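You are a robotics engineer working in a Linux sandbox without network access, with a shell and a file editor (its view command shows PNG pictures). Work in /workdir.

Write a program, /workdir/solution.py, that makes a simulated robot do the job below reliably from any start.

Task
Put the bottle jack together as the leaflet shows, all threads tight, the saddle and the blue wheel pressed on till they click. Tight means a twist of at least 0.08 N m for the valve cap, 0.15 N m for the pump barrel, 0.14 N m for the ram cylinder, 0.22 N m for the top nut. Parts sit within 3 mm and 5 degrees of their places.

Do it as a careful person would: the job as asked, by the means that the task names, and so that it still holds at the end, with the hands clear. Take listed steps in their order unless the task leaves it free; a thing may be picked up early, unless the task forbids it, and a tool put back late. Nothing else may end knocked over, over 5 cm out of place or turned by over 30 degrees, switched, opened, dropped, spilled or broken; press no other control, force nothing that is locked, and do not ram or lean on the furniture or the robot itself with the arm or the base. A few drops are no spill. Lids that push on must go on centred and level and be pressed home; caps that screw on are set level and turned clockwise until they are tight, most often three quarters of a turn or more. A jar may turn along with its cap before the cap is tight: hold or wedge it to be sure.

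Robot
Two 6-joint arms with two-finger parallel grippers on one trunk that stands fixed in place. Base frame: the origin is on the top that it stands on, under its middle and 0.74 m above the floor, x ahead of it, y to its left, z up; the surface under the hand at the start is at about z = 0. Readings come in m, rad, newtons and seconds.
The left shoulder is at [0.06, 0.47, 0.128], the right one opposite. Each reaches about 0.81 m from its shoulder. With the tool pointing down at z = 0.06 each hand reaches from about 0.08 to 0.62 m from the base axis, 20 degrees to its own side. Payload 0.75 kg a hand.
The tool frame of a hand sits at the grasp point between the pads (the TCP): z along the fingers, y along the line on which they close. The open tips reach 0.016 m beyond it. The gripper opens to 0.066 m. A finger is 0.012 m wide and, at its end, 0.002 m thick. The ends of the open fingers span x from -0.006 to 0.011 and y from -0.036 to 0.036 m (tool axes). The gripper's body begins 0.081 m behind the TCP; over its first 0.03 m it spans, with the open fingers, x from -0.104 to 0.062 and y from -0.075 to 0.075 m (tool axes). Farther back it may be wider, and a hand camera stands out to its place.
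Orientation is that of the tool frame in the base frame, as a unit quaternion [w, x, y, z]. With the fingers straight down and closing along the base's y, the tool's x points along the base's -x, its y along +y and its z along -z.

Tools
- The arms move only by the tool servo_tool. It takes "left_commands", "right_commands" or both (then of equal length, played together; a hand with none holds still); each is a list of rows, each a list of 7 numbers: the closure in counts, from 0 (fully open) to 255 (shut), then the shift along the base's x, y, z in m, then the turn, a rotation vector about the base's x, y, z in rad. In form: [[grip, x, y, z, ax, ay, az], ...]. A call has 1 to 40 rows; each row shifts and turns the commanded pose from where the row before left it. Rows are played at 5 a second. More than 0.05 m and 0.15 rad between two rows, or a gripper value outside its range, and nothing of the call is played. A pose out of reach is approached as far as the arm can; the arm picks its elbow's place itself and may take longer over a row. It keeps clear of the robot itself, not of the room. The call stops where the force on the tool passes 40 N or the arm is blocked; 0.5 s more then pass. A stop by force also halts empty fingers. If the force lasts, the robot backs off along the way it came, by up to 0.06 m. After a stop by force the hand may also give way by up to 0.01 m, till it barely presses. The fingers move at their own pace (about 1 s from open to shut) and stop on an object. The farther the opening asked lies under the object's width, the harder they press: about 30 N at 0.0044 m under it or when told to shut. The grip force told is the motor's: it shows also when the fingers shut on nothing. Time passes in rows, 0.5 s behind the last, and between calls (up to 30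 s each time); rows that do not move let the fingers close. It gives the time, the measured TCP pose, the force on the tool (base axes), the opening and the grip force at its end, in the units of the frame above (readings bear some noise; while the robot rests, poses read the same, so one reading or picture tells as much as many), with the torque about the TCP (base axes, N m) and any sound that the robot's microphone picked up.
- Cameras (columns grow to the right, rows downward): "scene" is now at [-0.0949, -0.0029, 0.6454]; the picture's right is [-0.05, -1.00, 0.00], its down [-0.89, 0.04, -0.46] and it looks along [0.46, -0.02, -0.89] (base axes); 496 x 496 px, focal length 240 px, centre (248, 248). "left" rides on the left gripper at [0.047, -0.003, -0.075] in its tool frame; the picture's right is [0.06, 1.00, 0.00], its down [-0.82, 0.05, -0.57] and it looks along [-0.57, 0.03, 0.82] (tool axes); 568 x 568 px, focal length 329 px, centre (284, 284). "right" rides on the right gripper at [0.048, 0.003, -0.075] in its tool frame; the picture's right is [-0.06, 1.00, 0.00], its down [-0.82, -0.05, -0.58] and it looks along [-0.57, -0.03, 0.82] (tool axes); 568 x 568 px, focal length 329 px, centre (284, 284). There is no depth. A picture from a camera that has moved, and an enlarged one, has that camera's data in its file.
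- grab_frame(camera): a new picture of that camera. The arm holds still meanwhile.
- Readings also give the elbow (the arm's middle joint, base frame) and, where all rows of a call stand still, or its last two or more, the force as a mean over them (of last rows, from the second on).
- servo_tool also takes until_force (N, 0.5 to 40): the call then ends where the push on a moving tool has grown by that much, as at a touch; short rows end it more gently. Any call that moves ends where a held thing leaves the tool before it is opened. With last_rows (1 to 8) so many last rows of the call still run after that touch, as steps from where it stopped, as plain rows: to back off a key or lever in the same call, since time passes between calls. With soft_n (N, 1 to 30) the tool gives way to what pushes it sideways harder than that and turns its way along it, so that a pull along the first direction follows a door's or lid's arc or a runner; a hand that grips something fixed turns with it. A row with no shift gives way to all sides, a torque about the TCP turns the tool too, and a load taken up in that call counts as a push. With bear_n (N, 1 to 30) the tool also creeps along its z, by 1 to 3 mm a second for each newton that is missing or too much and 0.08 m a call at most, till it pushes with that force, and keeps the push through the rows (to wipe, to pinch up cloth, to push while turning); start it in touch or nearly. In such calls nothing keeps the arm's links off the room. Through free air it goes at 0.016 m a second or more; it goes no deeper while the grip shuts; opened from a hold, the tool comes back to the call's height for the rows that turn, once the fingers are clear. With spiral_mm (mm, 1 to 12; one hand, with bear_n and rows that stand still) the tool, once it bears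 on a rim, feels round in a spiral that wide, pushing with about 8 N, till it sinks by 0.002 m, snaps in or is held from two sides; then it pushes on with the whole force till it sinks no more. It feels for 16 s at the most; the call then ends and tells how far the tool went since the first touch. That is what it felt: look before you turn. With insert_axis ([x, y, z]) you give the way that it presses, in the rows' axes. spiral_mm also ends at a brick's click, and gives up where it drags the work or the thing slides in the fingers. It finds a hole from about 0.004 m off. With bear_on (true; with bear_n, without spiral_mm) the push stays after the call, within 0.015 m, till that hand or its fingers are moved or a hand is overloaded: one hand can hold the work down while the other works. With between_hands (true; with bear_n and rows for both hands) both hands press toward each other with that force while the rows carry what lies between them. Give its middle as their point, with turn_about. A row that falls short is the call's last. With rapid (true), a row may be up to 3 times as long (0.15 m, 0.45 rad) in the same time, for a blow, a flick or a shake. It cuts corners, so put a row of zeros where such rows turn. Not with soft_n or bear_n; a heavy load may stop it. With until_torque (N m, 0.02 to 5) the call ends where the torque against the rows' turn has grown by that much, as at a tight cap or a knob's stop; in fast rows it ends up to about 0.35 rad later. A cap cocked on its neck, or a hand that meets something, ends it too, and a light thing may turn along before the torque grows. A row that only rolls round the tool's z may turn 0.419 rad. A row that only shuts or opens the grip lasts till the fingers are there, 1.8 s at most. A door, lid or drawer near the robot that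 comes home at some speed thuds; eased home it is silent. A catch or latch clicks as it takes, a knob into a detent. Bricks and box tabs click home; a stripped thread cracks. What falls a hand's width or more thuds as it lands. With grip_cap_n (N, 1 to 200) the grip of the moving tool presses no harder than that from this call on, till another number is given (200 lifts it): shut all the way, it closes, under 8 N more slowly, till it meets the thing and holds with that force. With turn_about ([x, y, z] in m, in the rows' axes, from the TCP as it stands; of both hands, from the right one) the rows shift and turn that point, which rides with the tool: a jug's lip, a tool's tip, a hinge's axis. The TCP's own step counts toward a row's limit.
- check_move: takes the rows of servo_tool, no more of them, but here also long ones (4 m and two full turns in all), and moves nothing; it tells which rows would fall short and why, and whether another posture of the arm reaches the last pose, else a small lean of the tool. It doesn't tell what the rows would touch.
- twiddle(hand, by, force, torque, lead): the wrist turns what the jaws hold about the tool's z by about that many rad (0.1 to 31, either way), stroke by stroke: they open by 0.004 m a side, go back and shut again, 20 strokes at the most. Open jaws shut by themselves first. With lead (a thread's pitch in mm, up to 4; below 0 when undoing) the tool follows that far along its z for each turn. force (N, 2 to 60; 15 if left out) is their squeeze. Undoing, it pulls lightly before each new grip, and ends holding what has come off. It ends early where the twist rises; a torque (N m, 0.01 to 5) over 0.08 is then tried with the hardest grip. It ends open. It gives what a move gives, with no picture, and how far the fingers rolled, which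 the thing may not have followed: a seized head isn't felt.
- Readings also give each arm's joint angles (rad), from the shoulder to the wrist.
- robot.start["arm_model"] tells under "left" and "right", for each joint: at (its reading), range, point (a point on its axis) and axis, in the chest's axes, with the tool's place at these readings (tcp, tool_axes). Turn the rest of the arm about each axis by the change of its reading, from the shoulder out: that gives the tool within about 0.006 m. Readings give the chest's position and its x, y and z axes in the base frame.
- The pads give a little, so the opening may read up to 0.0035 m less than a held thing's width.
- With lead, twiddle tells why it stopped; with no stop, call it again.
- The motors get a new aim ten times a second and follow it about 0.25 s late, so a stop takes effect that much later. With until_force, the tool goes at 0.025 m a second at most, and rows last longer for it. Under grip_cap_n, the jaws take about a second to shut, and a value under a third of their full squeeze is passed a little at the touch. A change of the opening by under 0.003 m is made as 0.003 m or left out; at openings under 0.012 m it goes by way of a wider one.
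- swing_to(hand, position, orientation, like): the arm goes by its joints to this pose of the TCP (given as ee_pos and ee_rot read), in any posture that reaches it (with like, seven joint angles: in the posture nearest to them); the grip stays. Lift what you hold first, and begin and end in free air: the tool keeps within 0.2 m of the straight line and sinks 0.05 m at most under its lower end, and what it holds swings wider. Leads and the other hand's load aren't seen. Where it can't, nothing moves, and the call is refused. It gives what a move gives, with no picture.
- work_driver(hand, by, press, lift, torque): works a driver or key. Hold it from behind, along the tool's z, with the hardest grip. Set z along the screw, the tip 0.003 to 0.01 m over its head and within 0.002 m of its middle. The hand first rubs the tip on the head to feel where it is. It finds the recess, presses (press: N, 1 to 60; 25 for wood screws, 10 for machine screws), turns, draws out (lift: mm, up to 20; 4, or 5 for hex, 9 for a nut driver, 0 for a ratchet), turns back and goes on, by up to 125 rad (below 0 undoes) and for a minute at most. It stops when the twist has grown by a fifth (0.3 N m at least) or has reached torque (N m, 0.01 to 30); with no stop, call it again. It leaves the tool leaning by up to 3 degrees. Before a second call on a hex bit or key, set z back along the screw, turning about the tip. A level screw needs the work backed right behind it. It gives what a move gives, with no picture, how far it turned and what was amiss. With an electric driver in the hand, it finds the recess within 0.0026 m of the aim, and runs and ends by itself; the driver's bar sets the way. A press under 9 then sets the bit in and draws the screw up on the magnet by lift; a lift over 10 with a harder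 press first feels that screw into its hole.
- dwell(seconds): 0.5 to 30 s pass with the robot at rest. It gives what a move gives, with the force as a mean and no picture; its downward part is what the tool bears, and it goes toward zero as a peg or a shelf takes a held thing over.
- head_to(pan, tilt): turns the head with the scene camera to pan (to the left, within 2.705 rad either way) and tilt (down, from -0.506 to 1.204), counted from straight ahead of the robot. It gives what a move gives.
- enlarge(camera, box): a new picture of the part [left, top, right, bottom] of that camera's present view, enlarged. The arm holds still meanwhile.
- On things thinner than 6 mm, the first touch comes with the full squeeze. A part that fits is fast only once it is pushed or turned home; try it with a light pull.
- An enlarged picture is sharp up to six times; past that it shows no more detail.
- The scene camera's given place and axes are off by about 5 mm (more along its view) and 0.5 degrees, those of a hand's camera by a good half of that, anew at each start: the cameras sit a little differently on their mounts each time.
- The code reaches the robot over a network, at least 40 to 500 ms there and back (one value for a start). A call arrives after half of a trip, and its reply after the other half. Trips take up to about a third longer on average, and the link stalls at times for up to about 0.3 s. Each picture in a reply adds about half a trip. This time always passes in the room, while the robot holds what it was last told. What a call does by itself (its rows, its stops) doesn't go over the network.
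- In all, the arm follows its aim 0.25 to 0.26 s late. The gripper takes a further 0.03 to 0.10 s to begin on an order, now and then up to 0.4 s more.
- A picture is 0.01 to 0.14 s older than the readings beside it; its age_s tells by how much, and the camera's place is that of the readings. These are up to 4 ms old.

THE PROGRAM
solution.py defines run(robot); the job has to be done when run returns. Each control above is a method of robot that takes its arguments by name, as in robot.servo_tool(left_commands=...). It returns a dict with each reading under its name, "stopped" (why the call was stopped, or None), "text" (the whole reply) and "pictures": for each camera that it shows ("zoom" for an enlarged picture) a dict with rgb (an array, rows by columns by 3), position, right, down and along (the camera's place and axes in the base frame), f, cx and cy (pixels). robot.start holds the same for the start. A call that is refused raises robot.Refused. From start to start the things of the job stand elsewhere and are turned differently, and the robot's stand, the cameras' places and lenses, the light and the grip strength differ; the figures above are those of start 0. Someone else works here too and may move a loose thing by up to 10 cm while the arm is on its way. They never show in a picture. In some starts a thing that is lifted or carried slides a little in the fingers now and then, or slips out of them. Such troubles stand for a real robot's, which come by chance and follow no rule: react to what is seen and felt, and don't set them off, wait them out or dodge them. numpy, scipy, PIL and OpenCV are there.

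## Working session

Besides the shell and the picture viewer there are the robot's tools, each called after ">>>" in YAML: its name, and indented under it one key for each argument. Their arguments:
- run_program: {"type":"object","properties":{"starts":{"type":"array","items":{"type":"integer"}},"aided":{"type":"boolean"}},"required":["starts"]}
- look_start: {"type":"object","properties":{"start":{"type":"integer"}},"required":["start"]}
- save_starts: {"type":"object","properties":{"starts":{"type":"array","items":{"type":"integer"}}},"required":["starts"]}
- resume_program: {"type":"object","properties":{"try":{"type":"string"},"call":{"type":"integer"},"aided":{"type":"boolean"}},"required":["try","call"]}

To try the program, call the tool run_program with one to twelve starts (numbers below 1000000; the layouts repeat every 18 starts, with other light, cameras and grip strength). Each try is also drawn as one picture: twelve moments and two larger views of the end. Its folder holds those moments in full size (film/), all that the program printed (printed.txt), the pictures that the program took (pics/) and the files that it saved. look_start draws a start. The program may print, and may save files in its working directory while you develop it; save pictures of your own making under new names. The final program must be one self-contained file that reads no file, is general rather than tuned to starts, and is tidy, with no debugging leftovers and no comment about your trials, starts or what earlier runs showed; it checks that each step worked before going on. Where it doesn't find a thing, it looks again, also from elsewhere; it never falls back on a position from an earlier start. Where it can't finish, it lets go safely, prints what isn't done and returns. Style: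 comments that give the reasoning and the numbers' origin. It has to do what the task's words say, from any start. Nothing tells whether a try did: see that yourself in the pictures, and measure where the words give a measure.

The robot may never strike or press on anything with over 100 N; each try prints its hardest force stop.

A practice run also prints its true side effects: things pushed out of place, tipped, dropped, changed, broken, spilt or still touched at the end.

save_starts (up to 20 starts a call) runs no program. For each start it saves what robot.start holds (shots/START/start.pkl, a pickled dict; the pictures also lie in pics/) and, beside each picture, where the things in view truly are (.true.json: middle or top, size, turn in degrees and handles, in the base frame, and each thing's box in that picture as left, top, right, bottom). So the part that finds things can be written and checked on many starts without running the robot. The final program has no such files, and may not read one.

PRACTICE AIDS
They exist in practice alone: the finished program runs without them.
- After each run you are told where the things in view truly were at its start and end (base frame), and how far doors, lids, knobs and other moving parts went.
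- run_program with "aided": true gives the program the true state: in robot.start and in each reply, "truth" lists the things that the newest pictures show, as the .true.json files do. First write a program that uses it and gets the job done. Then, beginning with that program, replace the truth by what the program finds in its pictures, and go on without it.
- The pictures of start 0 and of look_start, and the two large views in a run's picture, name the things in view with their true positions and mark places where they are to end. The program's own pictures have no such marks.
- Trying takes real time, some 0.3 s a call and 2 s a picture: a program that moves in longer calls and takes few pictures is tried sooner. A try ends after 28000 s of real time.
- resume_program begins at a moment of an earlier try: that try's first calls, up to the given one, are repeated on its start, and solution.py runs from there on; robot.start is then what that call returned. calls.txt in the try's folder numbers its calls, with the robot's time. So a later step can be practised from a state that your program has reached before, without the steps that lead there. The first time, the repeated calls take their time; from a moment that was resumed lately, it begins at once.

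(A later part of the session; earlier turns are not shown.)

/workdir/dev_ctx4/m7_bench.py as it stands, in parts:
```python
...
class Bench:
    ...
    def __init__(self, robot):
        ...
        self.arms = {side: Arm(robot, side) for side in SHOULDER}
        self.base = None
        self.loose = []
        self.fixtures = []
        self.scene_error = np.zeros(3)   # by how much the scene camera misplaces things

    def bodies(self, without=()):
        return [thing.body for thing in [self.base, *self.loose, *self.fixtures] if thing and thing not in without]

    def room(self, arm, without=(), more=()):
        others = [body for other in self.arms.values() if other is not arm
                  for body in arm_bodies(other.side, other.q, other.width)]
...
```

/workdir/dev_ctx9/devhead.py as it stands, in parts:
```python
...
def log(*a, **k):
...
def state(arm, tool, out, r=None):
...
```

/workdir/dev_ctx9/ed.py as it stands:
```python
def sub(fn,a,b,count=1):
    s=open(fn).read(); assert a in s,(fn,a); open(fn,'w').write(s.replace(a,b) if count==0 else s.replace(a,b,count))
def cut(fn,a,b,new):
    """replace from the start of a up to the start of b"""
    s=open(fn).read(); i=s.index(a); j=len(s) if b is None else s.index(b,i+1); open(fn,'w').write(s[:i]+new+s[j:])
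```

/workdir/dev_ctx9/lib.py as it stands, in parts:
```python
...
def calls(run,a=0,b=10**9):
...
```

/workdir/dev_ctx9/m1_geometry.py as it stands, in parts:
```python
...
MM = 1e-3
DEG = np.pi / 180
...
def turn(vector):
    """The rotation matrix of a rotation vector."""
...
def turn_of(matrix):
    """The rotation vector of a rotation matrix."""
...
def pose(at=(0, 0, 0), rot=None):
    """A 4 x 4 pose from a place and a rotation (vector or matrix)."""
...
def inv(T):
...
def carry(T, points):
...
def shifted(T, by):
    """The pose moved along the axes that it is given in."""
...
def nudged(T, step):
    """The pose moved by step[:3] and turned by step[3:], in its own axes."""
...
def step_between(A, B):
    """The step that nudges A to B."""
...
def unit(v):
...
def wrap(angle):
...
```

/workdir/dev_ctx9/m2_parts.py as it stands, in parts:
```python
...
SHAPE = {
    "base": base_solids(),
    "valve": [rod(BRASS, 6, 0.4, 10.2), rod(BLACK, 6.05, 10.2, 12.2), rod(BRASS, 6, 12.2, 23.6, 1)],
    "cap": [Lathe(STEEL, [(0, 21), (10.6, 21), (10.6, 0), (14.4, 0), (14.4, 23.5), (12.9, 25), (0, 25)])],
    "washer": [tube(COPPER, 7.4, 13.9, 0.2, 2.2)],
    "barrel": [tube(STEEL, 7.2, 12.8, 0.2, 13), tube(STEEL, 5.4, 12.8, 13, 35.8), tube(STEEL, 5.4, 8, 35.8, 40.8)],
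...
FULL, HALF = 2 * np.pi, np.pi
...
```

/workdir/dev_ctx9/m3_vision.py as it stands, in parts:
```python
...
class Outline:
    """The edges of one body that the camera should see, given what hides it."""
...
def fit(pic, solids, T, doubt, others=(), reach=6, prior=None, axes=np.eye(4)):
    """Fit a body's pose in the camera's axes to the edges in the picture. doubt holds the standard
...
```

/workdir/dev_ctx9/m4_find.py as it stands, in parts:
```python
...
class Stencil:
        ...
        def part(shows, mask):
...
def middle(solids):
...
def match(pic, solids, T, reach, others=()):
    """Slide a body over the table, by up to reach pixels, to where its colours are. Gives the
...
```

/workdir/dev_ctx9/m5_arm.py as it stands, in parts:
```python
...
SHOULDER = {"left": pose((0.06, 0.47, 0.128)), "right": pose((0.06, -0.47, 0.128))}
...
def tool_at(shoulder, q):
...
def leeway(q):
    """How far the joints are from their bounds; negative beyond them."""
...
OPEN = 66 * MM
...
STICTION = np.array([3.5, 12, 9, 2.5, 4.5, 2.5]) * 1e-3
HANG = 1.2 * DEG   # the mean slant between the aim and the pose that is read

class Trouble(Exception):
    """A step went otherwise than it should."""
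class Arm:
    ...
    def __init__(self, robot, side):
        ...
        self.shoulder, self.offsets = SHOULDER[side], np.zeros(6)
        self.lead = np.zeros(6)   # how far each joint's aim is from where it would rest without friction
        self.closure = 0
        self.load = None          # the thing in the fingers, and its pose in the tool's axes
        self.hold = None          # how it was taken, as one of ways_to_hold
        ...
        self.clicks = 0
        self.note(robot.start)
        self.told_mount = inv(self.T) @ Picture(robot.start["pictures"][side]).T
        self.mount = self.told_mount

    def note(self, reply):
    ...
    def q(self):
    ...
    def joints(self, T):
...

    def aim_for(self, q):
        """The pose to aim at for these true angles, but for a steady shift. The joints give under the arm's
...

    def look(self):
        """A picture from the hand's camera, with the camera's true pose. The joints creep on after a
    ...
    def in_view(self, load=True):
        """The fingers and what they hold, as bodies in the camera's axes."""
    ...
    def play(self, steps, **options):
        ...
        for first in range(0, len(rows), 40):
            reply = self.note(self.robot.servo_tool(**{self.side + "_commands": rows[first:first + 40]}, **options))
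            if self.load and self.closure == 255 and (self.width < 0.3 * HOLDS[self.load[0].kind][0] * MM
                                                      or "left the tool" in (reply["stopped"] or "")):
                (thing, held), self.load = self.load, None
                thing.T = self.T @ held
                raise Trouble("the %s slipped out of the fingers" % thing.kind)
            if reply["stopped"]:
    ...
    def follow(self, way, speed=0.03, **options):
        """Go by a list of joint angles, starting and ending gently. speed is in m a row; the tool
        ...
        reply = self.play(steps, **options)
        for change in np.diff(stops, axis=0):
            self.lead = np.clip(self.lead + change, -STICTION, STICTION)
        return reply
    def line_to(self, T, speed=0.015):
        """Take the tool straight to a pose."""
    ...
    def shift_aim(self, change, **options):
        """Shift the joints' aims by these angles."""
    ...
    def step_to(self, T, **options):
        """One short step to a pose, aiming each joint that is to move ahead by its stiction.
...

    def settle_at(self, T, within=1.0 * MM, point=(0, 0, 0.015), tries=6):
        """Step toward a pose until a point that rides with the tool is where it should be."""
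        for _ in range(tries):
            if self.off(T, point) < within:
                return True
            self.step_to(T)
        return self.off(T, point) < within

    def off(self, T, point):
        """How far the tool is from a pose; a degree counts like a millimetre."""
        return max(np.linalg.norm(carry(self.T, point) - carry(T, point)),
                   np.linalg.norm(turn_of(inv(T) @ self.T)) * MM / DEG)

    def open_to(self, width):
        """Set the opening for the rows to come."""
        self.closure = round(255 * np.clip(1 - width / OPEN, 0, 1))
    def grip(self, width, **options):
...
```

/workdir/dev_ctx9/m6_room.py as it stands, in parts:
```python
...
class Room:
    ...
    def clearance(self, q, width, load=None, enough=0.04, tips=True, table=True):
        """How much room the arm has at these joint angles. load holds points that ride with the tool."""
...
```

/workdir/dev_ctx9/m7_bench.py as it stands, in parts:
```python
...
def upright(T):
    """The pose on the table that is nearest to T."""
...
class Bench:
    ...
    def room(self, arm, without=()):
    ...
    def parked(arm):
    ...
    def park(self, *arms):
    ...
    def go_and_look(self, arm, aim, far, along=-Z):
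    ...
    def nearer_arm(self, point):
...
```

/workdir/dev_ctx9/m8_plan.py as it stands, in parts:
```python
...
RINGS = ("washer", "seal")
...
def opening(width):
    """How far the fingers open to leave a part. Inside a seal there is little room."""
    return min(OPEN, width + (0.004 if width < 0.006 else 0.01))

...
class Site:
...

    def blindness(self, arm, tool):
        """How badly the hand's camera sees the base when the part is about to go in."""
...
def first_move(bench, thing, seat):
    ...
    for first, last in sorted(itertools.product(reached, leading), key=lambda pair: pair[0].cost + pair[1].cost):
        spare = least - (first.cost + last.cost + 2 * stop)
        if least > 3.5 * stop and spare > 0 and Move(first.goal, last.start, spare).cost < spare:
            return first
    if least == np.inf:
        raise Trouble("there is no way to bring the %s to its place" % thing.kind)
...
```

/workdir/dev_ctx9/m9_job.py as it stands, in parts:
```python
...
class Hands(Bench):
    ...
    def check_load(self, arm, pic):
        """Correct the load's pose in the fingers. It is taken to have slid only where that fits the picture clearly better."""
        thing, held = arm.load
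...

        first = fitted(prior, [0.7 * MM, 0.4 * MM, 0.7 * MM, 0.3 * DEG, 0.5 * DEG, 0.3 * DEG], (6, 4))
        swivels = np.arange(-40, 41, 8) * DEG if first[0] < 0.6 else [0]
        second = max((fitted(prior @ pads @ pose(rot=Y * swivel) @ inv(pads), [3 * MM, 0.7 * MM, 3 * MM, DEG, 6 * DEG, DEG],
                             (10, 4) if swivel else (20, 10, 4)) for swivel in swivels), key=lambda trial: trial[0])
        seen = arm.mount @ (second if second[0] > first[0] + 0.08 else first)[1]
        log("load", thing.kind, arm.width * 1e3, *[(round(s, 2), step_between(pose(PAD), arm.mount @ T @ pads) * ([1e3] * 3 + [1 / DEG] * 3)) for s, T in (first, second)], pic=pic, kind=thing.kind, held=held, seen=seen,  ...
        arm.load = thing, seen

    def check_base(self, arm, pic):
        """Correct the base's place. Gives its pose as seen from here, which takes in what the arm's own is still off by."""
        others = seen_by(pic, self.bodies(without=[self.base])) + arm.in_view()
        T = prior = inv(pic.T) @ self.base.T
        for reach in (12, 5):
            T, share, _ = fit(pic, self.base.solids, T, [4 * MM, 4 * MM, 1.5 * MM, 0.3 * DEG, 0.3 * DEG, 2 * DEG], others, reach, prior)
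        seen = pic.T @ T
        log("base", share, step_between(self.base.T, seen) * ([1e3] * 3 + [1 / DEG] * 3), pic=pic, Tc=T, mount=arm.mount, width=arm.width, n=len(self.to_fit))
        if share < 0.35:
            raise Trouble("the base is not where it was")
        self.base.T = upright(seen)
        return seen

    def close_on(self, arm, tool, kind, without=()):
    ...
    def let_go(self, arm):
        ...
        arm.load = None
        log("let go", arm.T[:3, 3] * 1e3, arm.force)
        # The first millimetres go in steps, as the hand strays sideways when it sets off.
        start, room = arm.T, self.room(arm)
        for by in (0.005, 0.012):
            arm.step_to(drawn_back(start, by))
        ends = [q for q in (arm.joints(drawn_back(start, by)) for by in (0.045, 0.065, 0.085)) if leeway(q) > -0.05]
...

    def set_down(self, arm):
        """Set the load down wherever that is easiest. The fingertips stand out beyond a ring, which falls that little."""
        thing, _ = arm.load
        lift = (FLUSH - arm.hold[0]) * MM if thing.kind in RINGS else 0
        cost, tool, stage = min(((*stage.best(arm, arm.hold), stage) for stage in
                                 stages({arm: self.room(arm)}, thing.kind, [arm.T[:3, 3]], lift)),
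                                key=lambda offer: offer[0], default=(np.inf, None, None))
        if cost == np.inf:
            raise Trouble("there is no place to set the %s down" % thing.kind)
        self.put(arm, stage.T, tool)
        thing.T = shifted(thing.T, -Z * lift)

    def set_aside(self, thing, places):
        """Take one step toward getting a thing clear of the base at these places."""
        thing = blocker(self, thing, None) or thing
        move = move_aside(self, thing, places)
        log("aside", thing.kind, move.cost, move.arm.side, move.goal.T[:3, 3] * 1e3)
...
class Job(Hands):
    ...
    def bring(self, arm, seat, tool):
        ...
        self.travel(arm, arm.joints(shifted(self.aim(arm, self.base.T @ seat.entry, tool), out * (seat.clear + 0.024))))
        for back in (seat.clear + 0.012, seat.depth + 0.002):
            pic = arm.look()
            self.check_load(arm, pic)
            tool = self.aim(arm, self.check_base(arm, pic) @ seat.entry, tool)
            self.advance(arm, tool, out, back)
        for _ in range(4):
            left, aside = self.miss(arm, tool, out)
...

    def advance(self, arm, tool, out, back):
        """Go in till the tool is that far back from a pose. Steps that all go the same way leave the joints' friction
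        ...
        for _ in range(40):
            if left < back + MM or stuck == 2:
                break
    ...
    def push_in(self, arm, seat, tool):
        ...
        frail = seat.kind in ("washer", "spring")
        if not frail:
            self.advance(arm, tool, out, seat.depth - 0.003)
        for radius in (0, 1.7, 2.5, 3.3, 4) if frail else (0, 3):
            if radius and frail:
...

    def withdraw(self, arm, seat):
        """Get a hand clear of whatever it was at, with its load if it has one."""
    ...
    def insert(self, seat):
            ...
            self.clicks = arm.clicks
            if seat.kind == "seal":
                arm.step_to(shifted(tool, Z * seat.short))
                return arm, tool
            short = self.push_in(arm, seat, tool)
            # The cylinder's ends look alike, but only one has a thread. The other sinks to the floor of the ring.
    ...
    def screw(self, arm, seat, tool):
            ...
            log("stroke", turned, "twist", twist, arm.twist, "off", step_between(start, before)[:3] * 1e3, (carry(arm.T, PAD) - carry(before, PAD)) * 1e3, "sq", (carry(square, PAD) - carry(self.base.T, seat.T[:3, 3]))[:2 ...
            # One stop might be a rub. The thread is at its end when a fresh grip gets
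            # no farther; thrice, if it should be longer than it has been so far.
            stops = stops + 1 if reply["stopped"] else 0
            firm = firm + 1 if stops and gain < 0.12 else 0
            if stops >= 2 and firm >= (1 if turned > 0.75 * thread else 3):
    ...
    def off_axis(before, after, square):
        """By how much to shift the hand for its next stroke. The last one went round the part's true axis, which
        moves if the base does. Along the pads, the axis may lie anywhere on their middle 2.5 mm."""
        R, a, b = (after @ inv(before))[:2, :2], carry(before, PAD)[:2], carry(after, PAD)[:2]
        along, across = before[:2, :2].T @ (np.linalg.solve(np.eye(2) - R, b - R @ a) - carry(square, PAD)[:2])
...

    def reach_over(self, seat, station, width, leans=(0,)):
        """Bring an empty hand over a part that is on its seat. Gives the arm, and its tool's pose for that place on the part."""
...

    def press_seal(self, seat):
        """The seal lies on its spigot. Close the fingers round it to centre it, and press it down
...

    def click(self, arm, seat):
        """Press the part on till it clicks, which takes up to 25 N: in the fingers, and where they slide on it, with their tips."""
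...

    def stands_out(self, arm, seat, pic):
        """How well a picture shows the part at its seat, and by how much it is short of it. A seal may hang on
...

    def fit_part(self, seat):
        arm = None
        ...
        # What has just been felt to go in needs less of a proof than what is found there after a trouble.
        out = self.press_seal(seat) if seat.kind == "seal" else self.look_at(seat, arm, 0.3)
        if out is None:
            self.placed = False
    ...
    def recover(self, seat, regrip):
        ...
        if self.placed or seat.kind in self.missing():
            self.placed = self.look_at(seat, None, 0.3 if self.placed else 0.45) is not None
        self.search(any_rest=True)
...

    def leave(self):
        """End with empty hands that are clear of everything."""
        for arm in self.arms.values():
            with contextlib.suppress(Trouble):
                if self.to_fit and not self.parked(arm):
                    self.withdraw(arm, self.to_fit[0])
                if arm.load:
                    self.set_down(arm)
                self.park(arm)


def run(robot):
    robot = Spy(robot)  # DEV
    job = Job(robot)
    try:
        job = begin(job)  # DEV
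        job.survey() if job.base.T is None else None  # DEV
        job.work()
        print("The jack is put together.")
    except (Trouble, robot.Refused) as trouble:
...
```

```bash
cd /workdir/dev; cat build.sh lib.py show.sh; cat m4*.py | sed -n 1,229p
```

```text
#!/bin/bash
# usage: build.sh exp.py  -> dev solution with logging
cd /workdir/dev; cat m[0-9]*.py devhead.py x_common.py $1 > ../solution.py; python3 -m py_compile ../solution.py && rm -rf ../__pycache__ && echo built
import glob,os,pickle,sys,time
from PIL import Image, ImageDraw
_d=os.path.dirname(os.path.abspath(__file__))
def source(): return ''.join(open(f).read() for f in sorted(glob.glob(_d+'/m[0-9]*.py')))
for _f in sorted(glob.glob(_d+'/m[0-9]*.py')): exec(compile(open(_f).read(),_f,'exec'))
np.set_printoptions(precision=2,suppress=True,linewidth=170)
def overlay(pic,bodies,scale=1,cols=((0,255,0),(0,255,255),(255,0,255),(255,255,0)),gain=1.4,others=()):
    im=np.clip(pic.rgb*gain,0,255).astype(np.uint8)
    im=cv2.resize(im,None,fx=scale,fy=scale,interpolation=cv2.INTER_CUBIC)
    for i,(s,T) in enumerate(bodies):
        o=Outline(pic,s,T,[b for j,b in enumerate(bodies) if j!=i]+list(others))
        for p in pic.pixels(carry(T,o.points)):
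            q=np.rint((p+.5)*scale-.5).astype(int); im[max(q[1],0):q[1]+1+(scale>=2),max(q[0],0):q[0]+1+(scale>=2)]=cols[i%len(cols)]
    return im
def sheet(ims,n,fn='/tmp/a.png',labels=None):
    h=max(i.shape[0] for i in ims); w=max(i.shape[1] for i in ims)
    W=Image.new('RGB',(w*n,h*((len(ims)+n-1)//n)))
    for k,i in enumerate(ims):
        im=Image.fromarray(np.ascontiguousarray(i))
        if labels: ImageDraw.Draw(im).text((3,3),str(labels[k]),fill=(255,255,255))
        W.paste(im,(w*(k%n),h*(k//n)))
    W.save(fn)
exec(open(_d+'/devhead.py').read())
def log(*a,**k):
    if os.environ.get("V"): print(*a)
def unpack(d):
    T=d['T']; p=Picture(dict(rgb=d['rgb'],f=d['f'],cx=d['centre'][0]+.5,cy=d['centre'][1]+.5,right=T[:3,0],down=T[:3,1],along=T[:3,2],position=T[:3,3])); p.read=d['read']; return p
def entries(run):
    f=open(glob.glob(f'{_d}/../runs/{run}*/log.pkl')[0],'rb'); out=[]
    while True:
        try: e=pickle.load(f)
        except EOFError: return out
        out.append({k:(unpack(v) if isinstance(v,dict) and 'rgb' in v else v) for k,v in e.items()})
def calls(run,a=0,b=10**9):
    f=open(glob.glob(f'{_d}/../runs/{run}*/calls.pkl')[0],'rb'); out=[]
    while True:
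        try: c=pickle.load(f)
        except EOFError: return out
        if c[0]>b: return out
        if c[0]>=a: out.append(c)
def rot_of(r,side):
    w,*x=r[side+'_ee_rot']; return Rotation.from_quat([*x,w]).as_matrix()
#!/bin/bash
# usage: show.sh run [grep -v pattern]
sed -e 's/np.float64//g; s/array//g; s/  */ /g; s/\[ /[/g; s/ \]/]/g; s/fingers rolled/rolled/' /workdir/runs/$1*/log.txt | cut -c1-${W:-200} | grep -v -E "${2:-base 0|at hold|before|let go}"


# ---------------------------------------------------------------- finding things by colour

GREY, MIRROR, HIDDEN = STEEL, 9, 10   # what a pixel is to look like, beside the stuffs above
MAIN_HUE = {"base": RED, "tank": RED, "handle": RED, "valve": BRASS, "pin": BRASS, "washer": COPPER,
            "wheel": BLUE}


def hues(pic):
    """Each pixel's class by its hue against the table's. Shadows shift the two logarithms by under
    0.1; grey things lie 0.3 toward blue, brass 0.5 from it, and red paint 0.8 toward red. Shadows
    leave the table half of its brightness, so what has but a fifth is a black part."""
    if pic.hues is None:
        rgb = cv2.GaussianBlur(pic.rgb, (0, 0), 0.8) + 6
        red, blue = np.log(rgb[..., 0] / rgb[..., 1]), np.log(rgb[..., 2] / rgb[..., 1])
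        r, b, lit = red[::3, ::3], blue[::3, ::3], rgb[::3, ::3, 1] > 35
        tan = lit & (r > -0.05) & (r < 0.45) & (b < -0.12) & (b > -0.85) & (r - b > 0.22)
        if tan.sum() > 200:
            red, blue = red - np.median(r[tan]), blue - np.median(b[tan])
            pic.level = np.median(pic.rgb[::3, ::3, 1][tan])
        label = np.full(red.shape, TABLE, np.uint8)
        label[(blue - 0.5 * red > 0.17) | (pic.rgb[..., 1] < 0.2 * pic.level)] = GREY
        label[blue < -0.3] = BRASS
        label[(red > 0.25) & (blue < 0.05 - 0.15 * red) & (red > -0.8 * blue)] = COPPER
        label[(red > 0.4) & (blue >= 0.05 - 0.15 * red)] = RED
        label[(red > 0.05) & (blue > 0.27)] = RED   # paint with a sheen on it
        label[blue - red > 1.0] = BLUE
        pic.hues = label
    return pic.hues


def looks(pic, stuff, rays, normal):
    """The class that a surface shows. Bright steel shows the grey room only where it mirrors
    something above the horizon; elsewhere it takes on the colour of what lies around it."""
    rising = (rays - 2 * np.sum(rays * normal, axis=1)[:, None] * normal) @ pic.T[2, :3] > 0.1
    look = np.where(np.isin(stuff, (BLACK, PAPER, FINGER)), GREY, stuff)
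    return np.where((stuff == STEEL) & ~rising, MIRROR, look)


class Stencil:
    """The classes that a body should show, on every step-th pixel of a box around it."""

    def __init__(self, pic, solids, T, others=()):
        seen = carry(T, np.vstack([s.points[::3] for s in solids]))
        at = pic.pixels(seen)
        self.step = max(1, int(np.sqrt(np.prod(np.ptp(at, axis=0))) / 28))
        rim = max(2, int(3 * MM * pic.f / seen[:, 2].mean() / self.step))
        self.corner = np.maximum(at.min(axis=0) // self.step - rim - 1, -40).astype(int)
        end = np.minimum(at.max(axis=0) // self.step + rim + 2, pic.size // self.step + 40).astype(int)
        end = np.maximum(end, self.corner + 1)
        grid = np.stack(np.meshgrid(*map(np.arange, self.corner, end)), axis=-1) * self.step
        rays = pic.rays(grid.reshape(-1, 2))
        _, owner, stuff, normal = cast([(solids, T), *others], rays)
        self.look = np.where(owner > 0, HIDDEN, looks(pic, stuff, rays, normal)).reshape(grid.shape[:2])
        self.body = (owner == 0).reshape(grid.shape[:2])
        grown = cv2.dilate(self.body.astype(np.uint8), np.ones((2 * rim + 1,) * 2, np.uint8)) > 0
        self.rim = grown & (owner < 0).reshape(grid.shape[:2])

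    def brightness(self, pic):
        """How bright the body's grey faces are against the table."""
        rows, columns = np.nonzero(self.body & (self.look == GREY))
        pixels = (np.c_[columns, rows] + self.corner) * self.step
        return np.median(pic.colours(pixels[None])[..., 1]) / pic.level if len(rows) else 0

    def scores(self, label, reach):
        """For each shift within reach steps: the share of the body that shows its colour, less the
        share of its surroundings that shows one of its colours too."""
        small = label[::self.step, ::self.step]
        pad = reach + 42
        small = cv2.copyMakeBorder(small, pad, pad, pad, pad, cv2.BORDER_CONSTANT, value=HIDDEN)
        (x, y), (h, w) = self.corner + pad - reach, self.look.shape
        window = small[y:y + h + 2 * reach, x:x + w + 2 * reach]
        sure = self.body & (self.look != MIRROR) & (self.look != TABLE)
        total = np.zeros((2 * reach + 1,) * 2, np.float32)
        if sure.sum() < 8 or window.shape != (h + 2 * reach, w + 2 * reach):
            return total

        def part(shows, mask):
            return cv2.matchTemplate(shows.astype(np.float32), mask.astype(np.float32), cv2.TM_CCORR)

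        # What lies outside the picture counts neither way, as long as half of the body is inside.
        cut = np.any(window == HIDDEN)
        body, rim = (np.maximum(part(window != HIDDEN, mask), mask.sum() / 2 + 1) if cut else mask.sum() + 1
                     for mask in (sure, self.rim))
        for hue in np.unique(self.look[sure]):
            share = np.mean(self.look[sure] == hue)
            shows = (window == hue) | ((window == COPPER) & (hue == RED))   # red that mirrors the table
            total += part(shows, sure & (self.look == hue)) / body - min(1, 3 * share) * part(shows, self.rim) / rim
        return total


def on_plane(pic, pixel, height):
    """The place at that height which a pixel shows."""
    ray = pic.rays(pixel) @ pic.T[:3, :3].T
    return pic.T[:3, 3] + ray * (height - pic.T[2, 3]) / np.minimum(ray[..., 2:], -0.05)


def middle(solids):
    points = np.vstack([s.points for s in solids])
    return (points.min(axis=0) + points.max(axis=0)) / 2


def best_shift(pic, solids, T, reach, others=()):
    """The pixel, within reach of where the middle of a body is expected, at which its colours are
    best shown, and the score there. T is in the camera's axes."""
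    stencil = Stencil(pic, solids, T, others)
    steps = int(reach / stencil.step) + 1
    scores = stencil.scores(hues(pic), steps)
    row, column = np.unravel_index(scores.argmax(), scores.shape)
    return scores[row, column], pic.pixels(carry(T, middle(solids))) + (np.array([column, row]) - steps) * stencil.step


def match(pic, solids, T, reach, others=()):
    """Slide a body over the table, by up to reach pixels, to where its colours are. Gives the
    score and the pose; T is in the base frame."""
    score, pixel = best_shift(pic, solids, inv(pic.T) @ T, reach, others)
    centre = carry(T, middle(solids))
    return score, shifted(T, on_plane(pic, pixel, centre[2]) - centre)


def spun(solids, T, angle):
    """The pose of a body that is turned on the spot."""
    centre = carry(T, middle(solids))
    return pose(centre, Z * angle) @ pose(-centre) @ T


def settle(pic, solids, T, reach, others=()):
    """Fit a body that rests on the table to the picture, within reach pixels: first by its colours, as gleams
    and shadows have edges too. Gives a score of up to 1, and the pose, in which it rests as it did."""
    # A tall body's top shifts by more pixels than its middle does, so the first match may overshoot.
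    for reach in (reach, 0.4 * reach, 0.15 * reach)[:3 if reach > 8 else 1]:
        score, T = match(pic, solids, T, reach, others)
    half = np.abs(carry(pose(rot=T[:3, :3]), np.vstack([s.points for s in solids]) - middle(solids))[:, :2]).max()
    for step in (0.003 / half, -0.003 / half, 0.0015 / half, -0.0015 / half) if abs(T[2, 2]) < 0.5 or half > 0.04 else ():
        for _ in range(5):
            trial = match(pic, solids, spun(solids, T, step), 4, others)
            if trial[0] <= score:
                break
            score, T = trial
    centre = carry(T, middle(solids))
    frame, found = pose(centre), inv(pic.T) @ T
    for reach in (max(6, 2.5 * MM * pic.f / np.linalg.norm(centre - pic.T[:3, 3])), 4):
        found, share, _ = fit(pic, solids, found, [3 * MM, 3 * MM, 0.3 * MM, 0.002, 0.002, 0.1], others, reach,
                              inv(pic.T) @ T, inv(T) @ frame)
    colour = Stencil(pic, solids, found, others).scores(hues(pic), 0)[0, 0]
    moved = pic.T @ found @ inv(T) @ frame
    level = pose([*moved[:2, 3], centre[2]], Z * yaw_of(moved)) @ inv(frame) @ T
    return (colour + min(share / 0.75, 1)) / 2, level


def patches(pic, hue, free):
    """The patches of one class where free allows, as (middle pixel, half size in pixels, area in m^2)."""
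    mask = cv2.morphologyEx(((hues(pic) == hue) & free).astype(np.uint8), cv2.MORPH_OPEN, np.ones((2, 2)))
    mask = cv2.morphologyEx(mask, cv2.MORPH_CLOSE, np.ones((5, 5)))
    _, _, stats, centres = cv2.connectedComponentsWithStats(mask)
    found = []
    for (x, y, w, h, area), centre in zip(stats[1:], centres[1:]):
        scale = np.linalg.norm(on_plane(pic, centre, 0.015) - pic.T[:3, 3]) / pic.f
        if area * scale ** 2 > 50 * MM ** 2:
            found.append((centre, max(w, h) / 2, area * scale ** 2))
    return found


def sightings(pic, solids, hue, rests, free, others=()):
    """Where in the picture a body could be that shows mostly that hue, as a list of (score, pose)."""
    marked = [s for s in solids if s.stuff == hue] or solids
    found = []
    for pixel, half, area in patches(pic, hue, free):
        for rest, period in rests:
            centre = carry(rest, middle(marked))
            if hue == GREY and rest[2, 2] > 0.9:
                centre[2] = carry(rest, 2 * middle(solids) * Z)[2]
            length = np.ptp(carry(rest, np.vstack([s.points for s in solids]))[:, :2], axis=0).max()
            trials = []
            for yaw in np.arange(0, period, max(6 * DEG, min(20 * DEG, 0.018 / length))) if period else [0]:
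                T = pose(on_plane(pic, pixel, centre[2]), Z * yaw) @ pose(-centre) @ rest
                if not trials:
                    shown = Stencil(pic, solids, inv(pic.T) @ T)
                    scale = np.linalg.norm(carry(T, middle(marked)) - pic.T[:3, 3]) / pic.f * shown.step
                    if area < 0.3 * np.sum(shown.look == hue) * scale ** 2:
                        break
                trials.append(match(pic, solids, T, half + 4))
            trials.sort(key=lambda trial: -trial[0])
            kept = []
            for score, T in trials:
                if score > max(0.35, trials[0][0] - 0.15) and all(np.linalg.norm(turn_of(inv(T) @ K)) > 0.5 for K in kept):
                    kept.append(T)
            for T in kept[:3]:
                score, T = settle(pic, solids, T, 4, others)
                # Black parts have a third of the table's brightness at most, steel ones over a half.
                if hue == GREY and (Stencil(pic, solids, inv(pic.T) @ T).brightness(pic) < 0.44) != (solids[0].stuff == BLACK):
                    score -= 0.25
                found.append((score, T))
    return sorted(found, key=lambda sighting: -sighting[0])


def find_leaflet(pic):
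    """The leaflet's foot is a straight notch in the table as seen from above: paper behind it,
    table before it and beside its ends."""
    cell = 4 * MM
    xs, ys = np.arange(0.25, 0.8, cell), np.arange(-0.6, 0.6, cell)
    grid = np.stack([*np.meshgrid(xs, ys, indexing="ij"), np.zeros((len(xs), len(ys)))], axis=-1)
    notch = np.zeros((20, 131), np.float32)
    notch[:5, 13:-13], notch[5:10, 13:-13] = 1 / 525, -1 / 525
    notch[10:, :13] = notch[10:, -13:] = 1 / 260
    notch[10:, 13:26] = notch[10:, -26:-13] = -1 / 260
    best = (-np.inf, None)
    for yaw in np.arange(-15, 15.1, 1) * DEG:
        at = pic.pixels(carry(inv(pic.T) @ pose(rot=Z * yaw), grid)).astype(np.float32)
        table = cv2.remap((hues(pic) == TABLE).astype(np.float32), at[..., 0], at[..., 1], cv2.INTER_LINEAR)
        scores = cv2.matchTemplate(table, notch, cv2.TM_CCORR) / 2
        i, j = np.unravel_index(scores.argmax(), scores.shape)
        if scores[i, j] > best[0]:
            best = scores[i, j], pose(rot=Z * yaw) @ pose((xs[i + 5] - cell / 2, ys[j + 65], 0))
    return best[1]


def open_table(pic, bodies=()):
    """The pixels that show the table and are not covered by one of the bodies."""
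    step = 4
    grid = np.stack(np.meshgrid(*(np.arange(0, n + step, step) for n in pic.size)), axis=-1)
    x, y, _ = np.moveaxis(on_plane(pic, grid, 0), -1, 0)
    free = (x > -0.1) & (x < 0.8) & (np.abs(y) < 0.64)
    owner = cast([(solids, inv(pic.T) @ T) for solids, T in bodies], pic.rays(grid[free]))[1]
    free[free] = owner < 0
    free = cv2.erode(free.astype(np.uint8), np.ones((3, 3)), borderValue=1)
    free = np.kron(free, np.ones((step, step), np.uint8))[2:pic.size[1] + 2, 2:pic.size[0] + 2] > 0
    return free & (cv2.erode(pic.rgb.max(axis=2), np.ones((7, 7))) > 0)   # a mosaic has empty corners
```

```bash
cd /workdir/dev; cat > /tmp/e1.py <<'EOF'
from ed import sub, cut
# A
f='m5_arm.py'
sub(f,'''        self.lead = np.zeros(6)   # how far each joint's aim is from where it would rest without friction
        self.closure = 0
''','''        self.closure = 0
''')
sub(f,'''        self.note(robot.start)
        self.told_mount''','''        self.note(robot.start)
        self.aim_afresh()
        self.told_mount''')
sub(f,"HANG = 1.2 * DEG   # the mean slant between the aim and the pose that is read","HANG = 1.2 * DEG   # by how much the hand hangs under a fresh aim, as the joints give")
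cut(f,'''    def aim_for(self, q):''','''    def look(self):''','''    def aim_afresh(self):
        """At the start and after a stop, the robot aims at where its hand is."""
        self.lead = np.zeros(6)   # how far each joint's aim is from where it would rest without friction
        self.aimed = turn(-HANG * turn(Z * self.read[0]) @ Y) @ tool_at(SHOULDER[self.side], self.read)[:3, :3]

    @property
    def slant(self):
        """The turn from the tool's axes as they are read to those that the rows have added up to."""
        return self.aimed @ tool_at(SHOULDER[self.side], self.read)[:3, :3].T

    def aim_for(self, q):
        """The pose to aim at for these true angles, but for a steady shift. The slant comes
        from the joints' give, so it must stay in the arm's plane when the hand rolls."""
        T, waist = tool_at(SHOULDER[self.side], q - self.offsets), turn(Z * (q - self.q)[0])
        return pose(T[:3, 3], waist @ self.slant @ waist.T @ T[:3, :3])

''')
sub(f,'''rows[first:first + 40]}, **options))
''','''rows[first:first + 40]}, **options))
            for row in rows[first:first + 40]:
                self.aimed = turn(row[4:]) @ self.aimed
            if reply["stopped"] or np.linalg.norm(turn_of(self.slant)) > 12 * DEG:
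                self.aim_afresh()
''')
sub(f,'''        for change in np.diff(stops, axis=0):
''','''        for change in () if reply["stopped"] else np.diff(stops, axis=0):
''')
cut(f,'''    def settle_at(''','''    def off(self''','''    def settle_at(self, T, within=1.0 * MM, point=(0, 0, 0.015), tries=6):
        """Step toward a pose until a point that rides with the tool is where it should be. A force
        beyond what friction shows means that the hand has come down on something; it then eases off."""
        wound, force = np.zeros(6), max(6, self.force[2])
        for _ in range(tries):
            if self.off(T, point) < within:
                break
            wound += self.step_to(T)
            if self.force[2] > force + 12:
                log("landed", self.force, (self.T - T)[:3, 3] * 1e3)
                self.shift_aim(-wound)
                break
        return self.off(T, point) < within

''')
# K
f='m8_plan.py'
sub(f,'''        spare = least - (first.cost + last.cost + 2 * stop)
        if least > 3.5 * stop and spare > 0 and Move(first.goal, last.start, spare).cost < spare:
            return first
''','''        ends = first.cost + last.cost + 2 * stop
        if least > max(3.5 * stop, ends) and Move(first.goal, last.start, least - ends).cost < least - ends:
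            return first
''')
sub(f,'''    """How far the fingers open to leave a part. Inside a seal there is little room."""
    return min(OPEN, width + (0.004 if width < 0.006 else 0.01))''','''    """How far the fingers open to leave a part. Inside a seal there is little room, but its wall must be free to tip over."""
    return min(OPEN, width + (0.0065 if width < 0.006 else 0.01))''')
f='m9_job.py'
# G + E
cut(f,'''        first = fitted(prior, [0.7''','''    def check_base''','''        first = fitted(prior, [0.7 * MM, 0.4 * MM, 0.7 * MM, 0.3 * DEG, 0.5 * DEG, 0.3 * DEG], (6, 4))
        # The flutes on the wheel's rim would pass for its edges at a swivel.
        play = DEG if thing.kind == "wheel" else 6 * DEG
        starts = [prior]
        if first[0] < 0.6:
            starts += [shifted(prior, -pic.T[2, :3] * by) for by in (0.005, 0.01)]
            starts += [prior @ pads @ pose(rot=Y * k * 1.3 * play) @ inv(pads) for k in range(-5, 6) if k]
        second = max((fitted(start, [3 * MM, 0.7 * MM, 3 * MM, DEG, play, DEG], (20, 10, 4) if start is prior else (10, 4))
                      for start in starts), key=lambda trial: trial[0])
        seen = arm.mount @ (second if second[0] > first[0] + 0.08 else first)[1]
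        log("load", thing.kind, arm.width * 1e3, *[(round(s, 2), step_between(pose(PAD), arm.mount @ T @ pads) * ([1e3] * 3 + [1 / DEG] * 3)) for s, T in (first, second)], pic=pic, kind=thing.kind, held=held, seen=seen, mount=arm.mount, width=arm.width)
        arm.load = thing, seen
        station, lean, aside = arm.hold
        swivel = wrap(np.arctan2(seen[0, 2], -seen[2, 2]) - lean)
        if abs(swivel) > 5 * DEG:
            arm.hold = station, lean + swivel, aside
        return abs(swivel) > 5 * DEG

''')
sub(f,'''"""Correct the load's pose in the fingers. It is taken to have slid only where that fits the picture clearly better."""''',
'''"""Correct the load's pose in the fingers, and tell whether it has swivelled between
        them. It is taken to have moved only where that fits the picture clearly better."""''')
# D
sub(f,'''        T = prior = inv(pic.T) @ self.base.T
        for reach in (12, 5):''','''        T = prior = inv(pic.T) @ self.base.T
        if len(Outline(pic, self.base.solids, T, others).points) < 60:
            log("base out of view")
            return self.base.T
        for reach in (12, 5):''')
sub(f,'''    def check_base(self, arm, pic):
        """Correct the base's place. Gives its pose as seen from here, which takes in what the arm's own is still off by."""''',
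'''    def check_base(self, arm, pic, earlier=None):
        """Correct the base's place. Gives its pose as seen from here, which takes in what the arm's own is still
        off by. From close up there may be too little of it to see; what was seen just before then holds."""''')
sub(f,'''        if share < 0.35:
            raise Trouble("the base is not where it was")
        self.base.T = upright(seen)''','''        if share < 0.35:
            if earlier is None:
                raise Trouble("the base is not where it was")
            return earlier
        self.base.T = upright(seen)''')
sub(f,'''        for back in (seat.clear + 0.012, seat.depth + 0.002):
            pic = arm.look()
            self.check_load(arm, pic)
            tool = self.aim(arm, self.check_base(arm, pic) @ seat.entry, tool)
            self.advance(arm, tool, out, back)
''','''        base = None
        for back in (seat.clear + 0.012, seat.depth + 0.002):
            pic = arm.look()
            swivelled = self.check_load(arm, pic)
            base = self.check_base(arm, pic, base)
            tool = self.aim(arm, base @ seat.entry, tool)
            if swivelled and not seat_site({arm: self.room(arm)}, seat, self.base).admits(arm, tool):
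                raise Trouble("the %s has swivelled in the fingers" % seat.kind)
            self.advance(arm, tool, out, back)
''')
sub('m8_plan.py','''    def blindness(self''','''    def admits(self, arm, tool):
        """Whether the arm reaches that pose of the tool, and has room there."""
        way = [arm.joints(T) for T in self.stations(tool)]
        return min(map(leeway, way)) > 0 and self.squeeze(arm, way) < np.inf

    def blindness(self''')
# E
sub(f,'''    def advance(self, arm, tool, out, back):''','''    def advance(self, arm, tool, out, back, tries=2):''')
sub(f,'''if left < back + MM or stuck == 2:''','''if left < back + MM or stuck == tries:''')
sub(f,'''        if not frail:
            self.advance(arm, tool, out, seat.depth - 0.003)
        for radius in (0, 1.7, 2.5, 3.3, 4) if frail else (0, 3):''','''        self.advance(arm, tool, out, seat.depth - 0.003, tries=1 if frail else 2)
        for radius in (0, 1.7, 2.5, 3.3, 4) if frail else (0, 3, 4):''')
# H
cut(f,'''    def set_down(self, arm):''','''    def set_aside''','''    def set_down(self, arm):
        """Set the load down wherever that is easiest. A ring goes back on its rack if it can; on the
        table the fingertips stand out beyond it, and it falls that little."""
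        (thing, _), rooms = arm.load, {arm: self.room(arm)}
        racked = [Site(rooms, thing.kind, thing.T)] if thing.kind in RINGS and thing.T[2, 3] > 0.01 else []
        lift = (FLUSH - arm.hold[0] + 6 * abs(np.sin(arm.hold[1]))) * MM if thing.kind in RINGS else 0
        for sites, fall in ((racked, 0), (stages(rooms, thing.kind, [arm.T[:3, 3]], lift), lift)):
            cost, tool, site = min(((*site.best(arm, arm.hold), site) for site in sites),
                                   key=lambda offer: offer[0], default=(np.inf, None, None))
            if cost < np.inf:
                self.put(arm, site.T, tool)
                thing.T = shifted(thing.T, -Z * fall)
                return
        raise Trouble("there is no place to set the %s down" % thing.kind)

''')
# B
cut(f,'''        R, a, b = (after @ inv(before))''','''    def reach_over''','''        R, (a, b, aimed) = (after @ inv(before))[:2, :2], (carry(T, PAD)[:2] for T in (before, after, square))
        along = before[:2, 0] @ (np.linalg.solve(np.eye(2) - R, b - R @ a) - aimed)
        shifts = 0.7 * (along - np.clip(along, -1.5 * MM, MM)), 0.8 * after[:2, 1] @ (b - aimed)
        return np.r_[np.c_[before[:2, 0], after[:2, 1]] @ np.clip(shifts, -2 * MM, 2 * MM), 0]

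''')
sub(f,'''moves if the base does. Along the pads, the axis may lie anywhere on their middle 2.5 mm."""''','''moves if the base does, and ended with that axis between the pads. Along them, it may lie on their middle 2.5 mm."""''')
# C
sub(f,'''            # One stop might be a rub. The thread is at its end when a fresh grip gets
            # no farther; thrice, if it should be longer than it has been so far.
''','''            # One stop might be a rub. The thread is at its end when a fresh grip gets no farther than
            # the pads and joints give; thrice, if it should be longer than it has been so far.
''')
sub(f,"firm = firm + 1 if stops and gain < 0.12 else 0","firm = firm + 1 if stops and gain < 0.45 else 0")
EOF
python3 - < /tmp/e1.py; grep -n "opening(" m*.py
```

```text
m8_plan.py:27:def opening(width):
m8_plan.py:134:        width = opening(self.width) if self.seat else min(OPEN, self.width + 0.008)
m9_job.py:190:            arm.grip(opening(arm.width))
m9_job.py:515:        arm.grip(opening(width))
```

```bash
cd /workdir/dev; cat > /tmp/e2.py <<'EOF'
from ed import sub, cut
f='m9_job.py'
sub(f,'''            if seat.kind == "seal":
                arm.step_to(shifted(tool, Z * seat.short))
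                return arm, tool
''','''            if seat.kind == "seal":
                self.lower_seal(arm, seat, tool)
                return arm, tool
''')
sub(f,'''    def withdraw(self, arm, seat):''','''    def lower_seal(self, arm, seat, tool):
        """There is no room for a finger between a seal and its spigot, so it has to drop the last bit. To get it down
        past the cylinder, the hand leans outward by the slope of a finger's back; the far side then swings down."""
        wall = carry(tool, PAD)
        outward = unit((wall - carry(tool, arm.load[1][:3, 3])) * [1, 1, 0])
        leaned = pose(wall - outward * 0.5 * MM, np.cross(Z, outward) * 25 * DEG) @ pose(-wall) @ tool
        way = [arm.joints(T) for T in (shifted(leaned, Z * seat.short), leaned, drawn_back(leaned, 0.05))]
        if seat.short < 0.02 or min(map(leeway, way)) < 0 or self.room(arm).clearance(way[0], arm.width, tips=False) < 0:
            log("no lean", min(map(leeway, way)))
            return arm.step_to(shifted(tool, Z * seat.short))
        arm.line_to(shifted(leaned, Z * (seat.short + 0.002)), speed=0.01)
        self.advance(arm, leaned, Z, 0.0095)
        log("leaned", state(arm, leaned, Z))
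        return arm.step_to(shifted(leaned, Z * 0.0085))

    def withdraw(self, arm, seat):''')
cut(f,'''    def press_seal(self, seat):''','''    def click(self''','''    def centre_seal(self, arm, tool, off):
        """Close the fingers round a seal that lies off its spigot by that much, as nearly along that as there is room
        for. tool has its tips on the seal's seat. On the tank, they reach under that for a side that hangs down."""
        room, tips = self.room(arm), carry(tool, TIPS)
        low, aside = Z * (0.002 if tips[2] < 0.05 else -0.006), 0.5 * off
        tools = [pose(tips + low, Z * roll) @ pose(-tips) @ tool for roll in np.arange(-90, 91, 15) * DEG]
        ways = [(T, arm.joints(shifted(T, aside))) for T in tools if np.linalg.norm(off) > 2.2 * MM]
        tool = max((T for T, q in ways if leeway(q) > 0 and room.clearance(q, OPEN, enough=MM) > 0.5 * MM),
                   key=lambda T: abs(T[:3, 1] @ off), default=shifted(tool, low))
        arm.follow([np.r_[arm.q[:5], arm.joints(tool)[5]]])
        for height in (0.018, 0):
            arm.settle_at(shifted(tool, aside + Z * height), 1.5 * MM)
        arm.settle_at(tool, 0.8 * MM)
        arm.grip(0.053)
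        log("centred", off * 1e3, tool[:2, 1], (arm.T - tool)[:3, 3] * 1e3, arm.width * 1e3, arm.force)
        arm.grip(0.062)
        arm.step_to(shifted(tool, Z * 0.022 - low))
        return shifted(tool, -low)

    def tamp_seal(self, arm, tool, shift):
        """Press the seal down with both tips on its wall, that many mm to one side of its
        middle if there is room. Gives how high over its seat they end, and leaves them over it."""
        room, width = self.room(arm), 2 * WALL * MM - MM
        for shift in shift * np.array([1, 0.8, 0.6, 0]):
            at, width = nudged(tool, [shift * MM, 0, 0, 0, 0, 0]), (2 * np.sqrt(WALL ** 2 - shift ** 2) - 1) * MM
            if room.clearance(arm.joints(shifted(at, Z * 0.004)), width, enough=MM, tips=False) > 0:
                break
        arm.grip(width)
        arm.settle_at(shifted(at, Z * 0.019), 0.6 * MM)
        height = self.press(arm, at, 24)
        log("pressed", shift, height * 1e3)
        for by in (0.01, 0.022):
            arm.step_to(shifted(at, Z * by))
        return height

    def press_seal(self, arm, seat):
        """Centre the seal on its spigot and press it down, till it is seen there and the tips end its thickness of 4 mm
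        over its seat. One that has jammed askew is rocked free. Gives how it lies, or None if it is not there."""
        height = 0
        for attempt in range(5):
            lie = self.look_at(seat, arm, 0.42)
            if lie is None or 2.5 * MM < height < 6.5 * MM and np.linalg.norm(lie[:2, 3]) < 2.2 * MM:
                return lie
            if attempt < 4:
                arm, tool = self.reach_over(seat, 10, 0.056)
                tool = shifted(tool, carry(self.base.T, seat.T[:3, 3]) - carry(tool, TIPS))
                tool = self.centre_seal(arm, tool, self.base.T[:3, :2] @ lie[:2, 3])
                for shift in (17, -17, 0) if height > 6.5 * MM else (0,):
                    height = self.tamp_seal(arm, tool, shift)
                self.draw_back(arm)
        raise Trouble("the seal does not go onto its spigot")

''')
sub(f,'''        log("let go", arm.T[:3, 3] * 1e3, arm.force)
''','''        log("let go", arm.T[:3, 3] * 1e3, arm.force)
        self.draw_back(arm)

    def draw_back(self, arm):
''')
cut(f,'''    def stands_out(self''','''    def fit_part''','''    def how_it_lies(self, arm, seat, pic):
        """How well a picture shows the part at its seat, and its pose in the seat's axes. A seal
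        may also lie level on top of its spigot, be jammed on it, or hang down on one side."""
        base = inv(pic.T) @ self.check_base(arm, pic)
        others, home, trials = [(self.base.solids, base)] + arm.in_view(), base @ seat.T, []
        amiss = [pose(Z * 0.01)] + [pose(rot=Z * side) @ pose((off * MM, 0, 3.5 * MM), Y * tilt * DEG)
                                    for off, tilt in ((2, 8), (5.5, 14)) for side in np.arange(0, FULL, FULL / 6)]
        for start, play in [(np.eye(4), 0.6)] + [(T, 1.5) for T in amiss if seat.kind == "seal"]:
            T = prior = home @ start
            for reach in (8, 4):
                T, share, _ = fit(pic, SHAPE[seat.kind], T, [play * MM, play * MM, 2.5 * MM, 2 * play * DEG, 2 * play * DEG, 20 * DEG],
                                  others, reach, prior)
            trials.append((share, inv(home) @ T))
        best = max(trials, key=lambda trial: trial[0])
        log("seated", seat.kind, trials[0][0], best[0], best[1][:3, 3] * 1e3, np.arccos(min(1, best[1][2, 2])) / DEG, pic=pic, Tc=home @ best[1], base=base, kind=seat.kind, n=len(self.to_fit), mount=arm.mount, width=arm.width)
        return max(trials, key=lambda trial: trial[0])

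    def look_at(self, seat, arm, enough):
        """The part's pose in its seat's axes, or None if no view shows that share of its outline there. The
        hand that has just left it looks first; where that leaves doubt, the nearer hand looks from two sides."""
        place, views = carry(self.base.T @ seat.T, middle(SHAPE[seat.kind])), []
        for along in [None] * bool(arm) + [unit(self.base.T[:3, :3] @ [0, side, -1.5]) for side in (1, -1)]:
            if along is not None:
                arm = self.nearer_arm(place)
            pic = arm.look() if along is None else self.go_and_look(arm, place, 0.16, along)
            with contextlib.suppress(Trouble):
                views += [self.how_it_lies(arm, seat, pic)] if pic else []
            if views and views[-1][0] > 0.45:
                break
        if not views:
            raise Trouble("the base is not where it was")
        share, lie = max(views, key=lambda view: view[0])
        return lie if share > enough else None

''')
sub(f,'''        out = self.press_seal(seat) if seat.kind == "seal" else self.look_at(seat, arm, 0.3)
        if out is None:''','''        if (self.press_seal(arm, seat) if seat.kind == "seal" else self.look_at(seat, arm, 0.3)) is None:''')
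sub(f,"self.look_at(seat, None, 0.3 if self.placed else 0.45) is not None","self.look_at(seat, None, 0.3 if self.placed else 0.42) is not None")
# I
cut(f,'''    def leave(self):''','''def run(robot)''','''    def leave(self):
        """End with empty hands that are clear of everything. A load for which
        there is no good place is lowered till it touches, and let go there."""
        for arm in self.arms.values():
            with contextlib.suppress(Trouble):
                if self.to_fit and not self.parked(arm):
                    self.withdraw(arm, self.to_fit[0])
                if arm.load:
                    self.set_down(arm)
            with contextlib.suppress(Trouble):
                if arm.load:
                    self.park(arm)
                    for _ in range(4):
                        self.bear(arm, -Z, 3, 6)
                    self.let_go(arm)
                self.park(arm)


''')
EOF
python3 - < /tmp/e2.py; cat t_site.py | head -40; grep -n "Tc\|seated" v.py zs.py landed.py | head
```

```text
from lib import *
NAMES={'jack base':'base','check valve':'valve','valve cap':'cap','copper washer':'washer','pump barrel':'barrel','tank seal':'seal','ram cylinder':'cylinder','jack ram':'ram','oil tank':'tank','top nut':'nut','jack saddle':'saddle','return spring':'spring','pump plunger':'plunger','pump lever':'lever','pivot pin':'pin','jack handle':'handle'}
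class R: start=pickle.load(open(f'../shots/3/start.pkl','rb'))
def bench_of(d):
    fn='/tmp/bench_%s.pkl'%d[-2:]
    b=Bench(R)
    for a in b.arms.values(): a.read=PARKED[a.side]
    if not os.path.exists(fn):
        E=entries(os.path.basename(d)); e=E[0]
        b.fixtures=[Thing('leaflet',find_leaflet(e['whole']))]; b.find_base(e['close']); b.take_stock(e['close'],False); b.place_rack()
        for k in b.missing():
            for t in E[-1]['truth']:
                if NAMES.get(t['name'])==k: b.loose.append(Thing(k,pose([*t['centre'][:2],0])))
        pickle.dump((b.base.T,[(t.kind,t.T) for t in b.loose],[(t.kind,t.T) for t in b.fixtures]),open(fn,'wb'))
    B,L,F=pickle.load(open(fn,'rb')); b.base.T=B; b.loose=[Thing(*x) for x in L]; b.fixtures=[Thing(*x) for x in F]
    return b
def step_costs(b,B):
    base=Thing('base',B); out=[]
    for n,seat in enumerate(b.to_fit):
        base.fitted=[s for e in b.to_fit[:n] for s in e.solids]
        rooms=rooms_of(b,[t.body for t in [base,*b.fixtures]]); site=seat_site(rooms,seat,base)
        if seat.kind in RINGS: c=max(Move(Site(rooms,r.kind,r.T),site).cost for r in b.loose if r.kind==seat.kind)
        else: c=min(site.best(a,h)[0]+x for h,x in ways_to_hold(seat.kind,site.T) for a in rooms)
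        out.append('%s %.1f'%(seat.kind[:3],c))
    return ' '.join(out)
if __name__=='__main__':
  for d in sorted(glob.glob('../runs/040_*'))[int(sys.argv[1])::2]:
    b=bench_of(d); t0=time.time()
    print(int(d[-2:])%18,'handle %.3f'%handle_room(b,b.base.T),step_costs(b,b.base.T),round(time.time()-t0),flush=True)
v.py:8:    if w=='base': B=[(fitted(e['n']),e['Tc'])]
v.py:9:    if w=='seated': B=[(SHAPE[e['kind']],e['Tc']),(fitted(e['n']),e['base'])]
zs.py:8:        e=[e for e in E if e['call']==int(c) and e['text'].startswith(('seated','load','refind'))][-1]; pic=e['pic']
zs.py:9:        T=e['Tc'] if 'Tc' in e else inv(e['mount'])@e['seen'] if 'seen' in e else inv(pic.T)@e['T']
landed.py:10:            b=next((x for x in E if x['call']>=call and x['text'].startswith('base ') and 'Tc' in x),None)
landed.py:13:            seat=STEPS[len(STEPS)-b['n']]; pic=b['pic']; T=b['Tc']@seat.T
```

```bash
cd /workdir/dev; cat > /tmp/t.py <<'EOF'
from lib import *
import re
for run in ('043_start54','043_start55','043_start58','043_start60','043_start63','043_start67'):
    L=open(glob.glob('/workdir/runs/'+run+'*/log.txt')[0]).read().split('\n')
    tag={}
    for l in L:
        m=re.match(r'\[(\d+)\] (\w+ ?\w*)',l)
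        if m: tag.setdefault(int(m[1]),m[2])
    ks=sorted(tag); out=[]; prev={}
    sp=set()
    for n,name,k,r in calls(run):
        if name!='servo_tool': continue
        side='left' if 'left_commands' in k else 'right'
        F=r[side+'_force'][2]
        if 'spiral_mm' in k: sp.add(str(r['stopped'])[:40])
        if len(k)==1 and len(k[side+'_commands'])<=2 and F>18:
            t=tag[next(x for x in ks+[ks[-1]] if x>=n or x==ks[-1])]
            if not t.startswith('press'): out.append((n,round(prev.get(side,0)),round(F),t[:8]))
        prev[side]=F
    print(run,len(out),out[:25],sp)
EOF
python3 - < /tmp/t.py
```

```text
043_start54 2 [(283, 1, 23, 'TROUBLE '), (413, 16, 29, 'TROUBLE ')] {'stopped in row 5 (left hand): it sank an'}
043_start55 0 [] {'stopped in row 5 (left hand): it sank an', 'None'}
043_start58 4 [(1507, 15, 18, 'advance '), (1512, 13, 20, 'advance '), (1513, 20, 23, 'advance '), (1514, 23, 30, 'advance ')] {'None', 'stopped in row 5 (right hand): it sank a'}
043_start60 2 [(397, 3, 20, 'TROUBLE '), (398, 20, 35, 'TROUBLE ')] {'stopped in row 5 (left hand): it sank an'}
043_start63 0 [] {'None'}
043_start67 7 [(515, 14, 20, 'advance '), (516, 20, 21, 'advance '), (517, 21, 29, 'advance '), (518, 29, 34, 'advance '), (519, 34, 34, 'load was'), (546, 22, 29, 'advance '), (547, 29, 29, 'load was')] set()
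```

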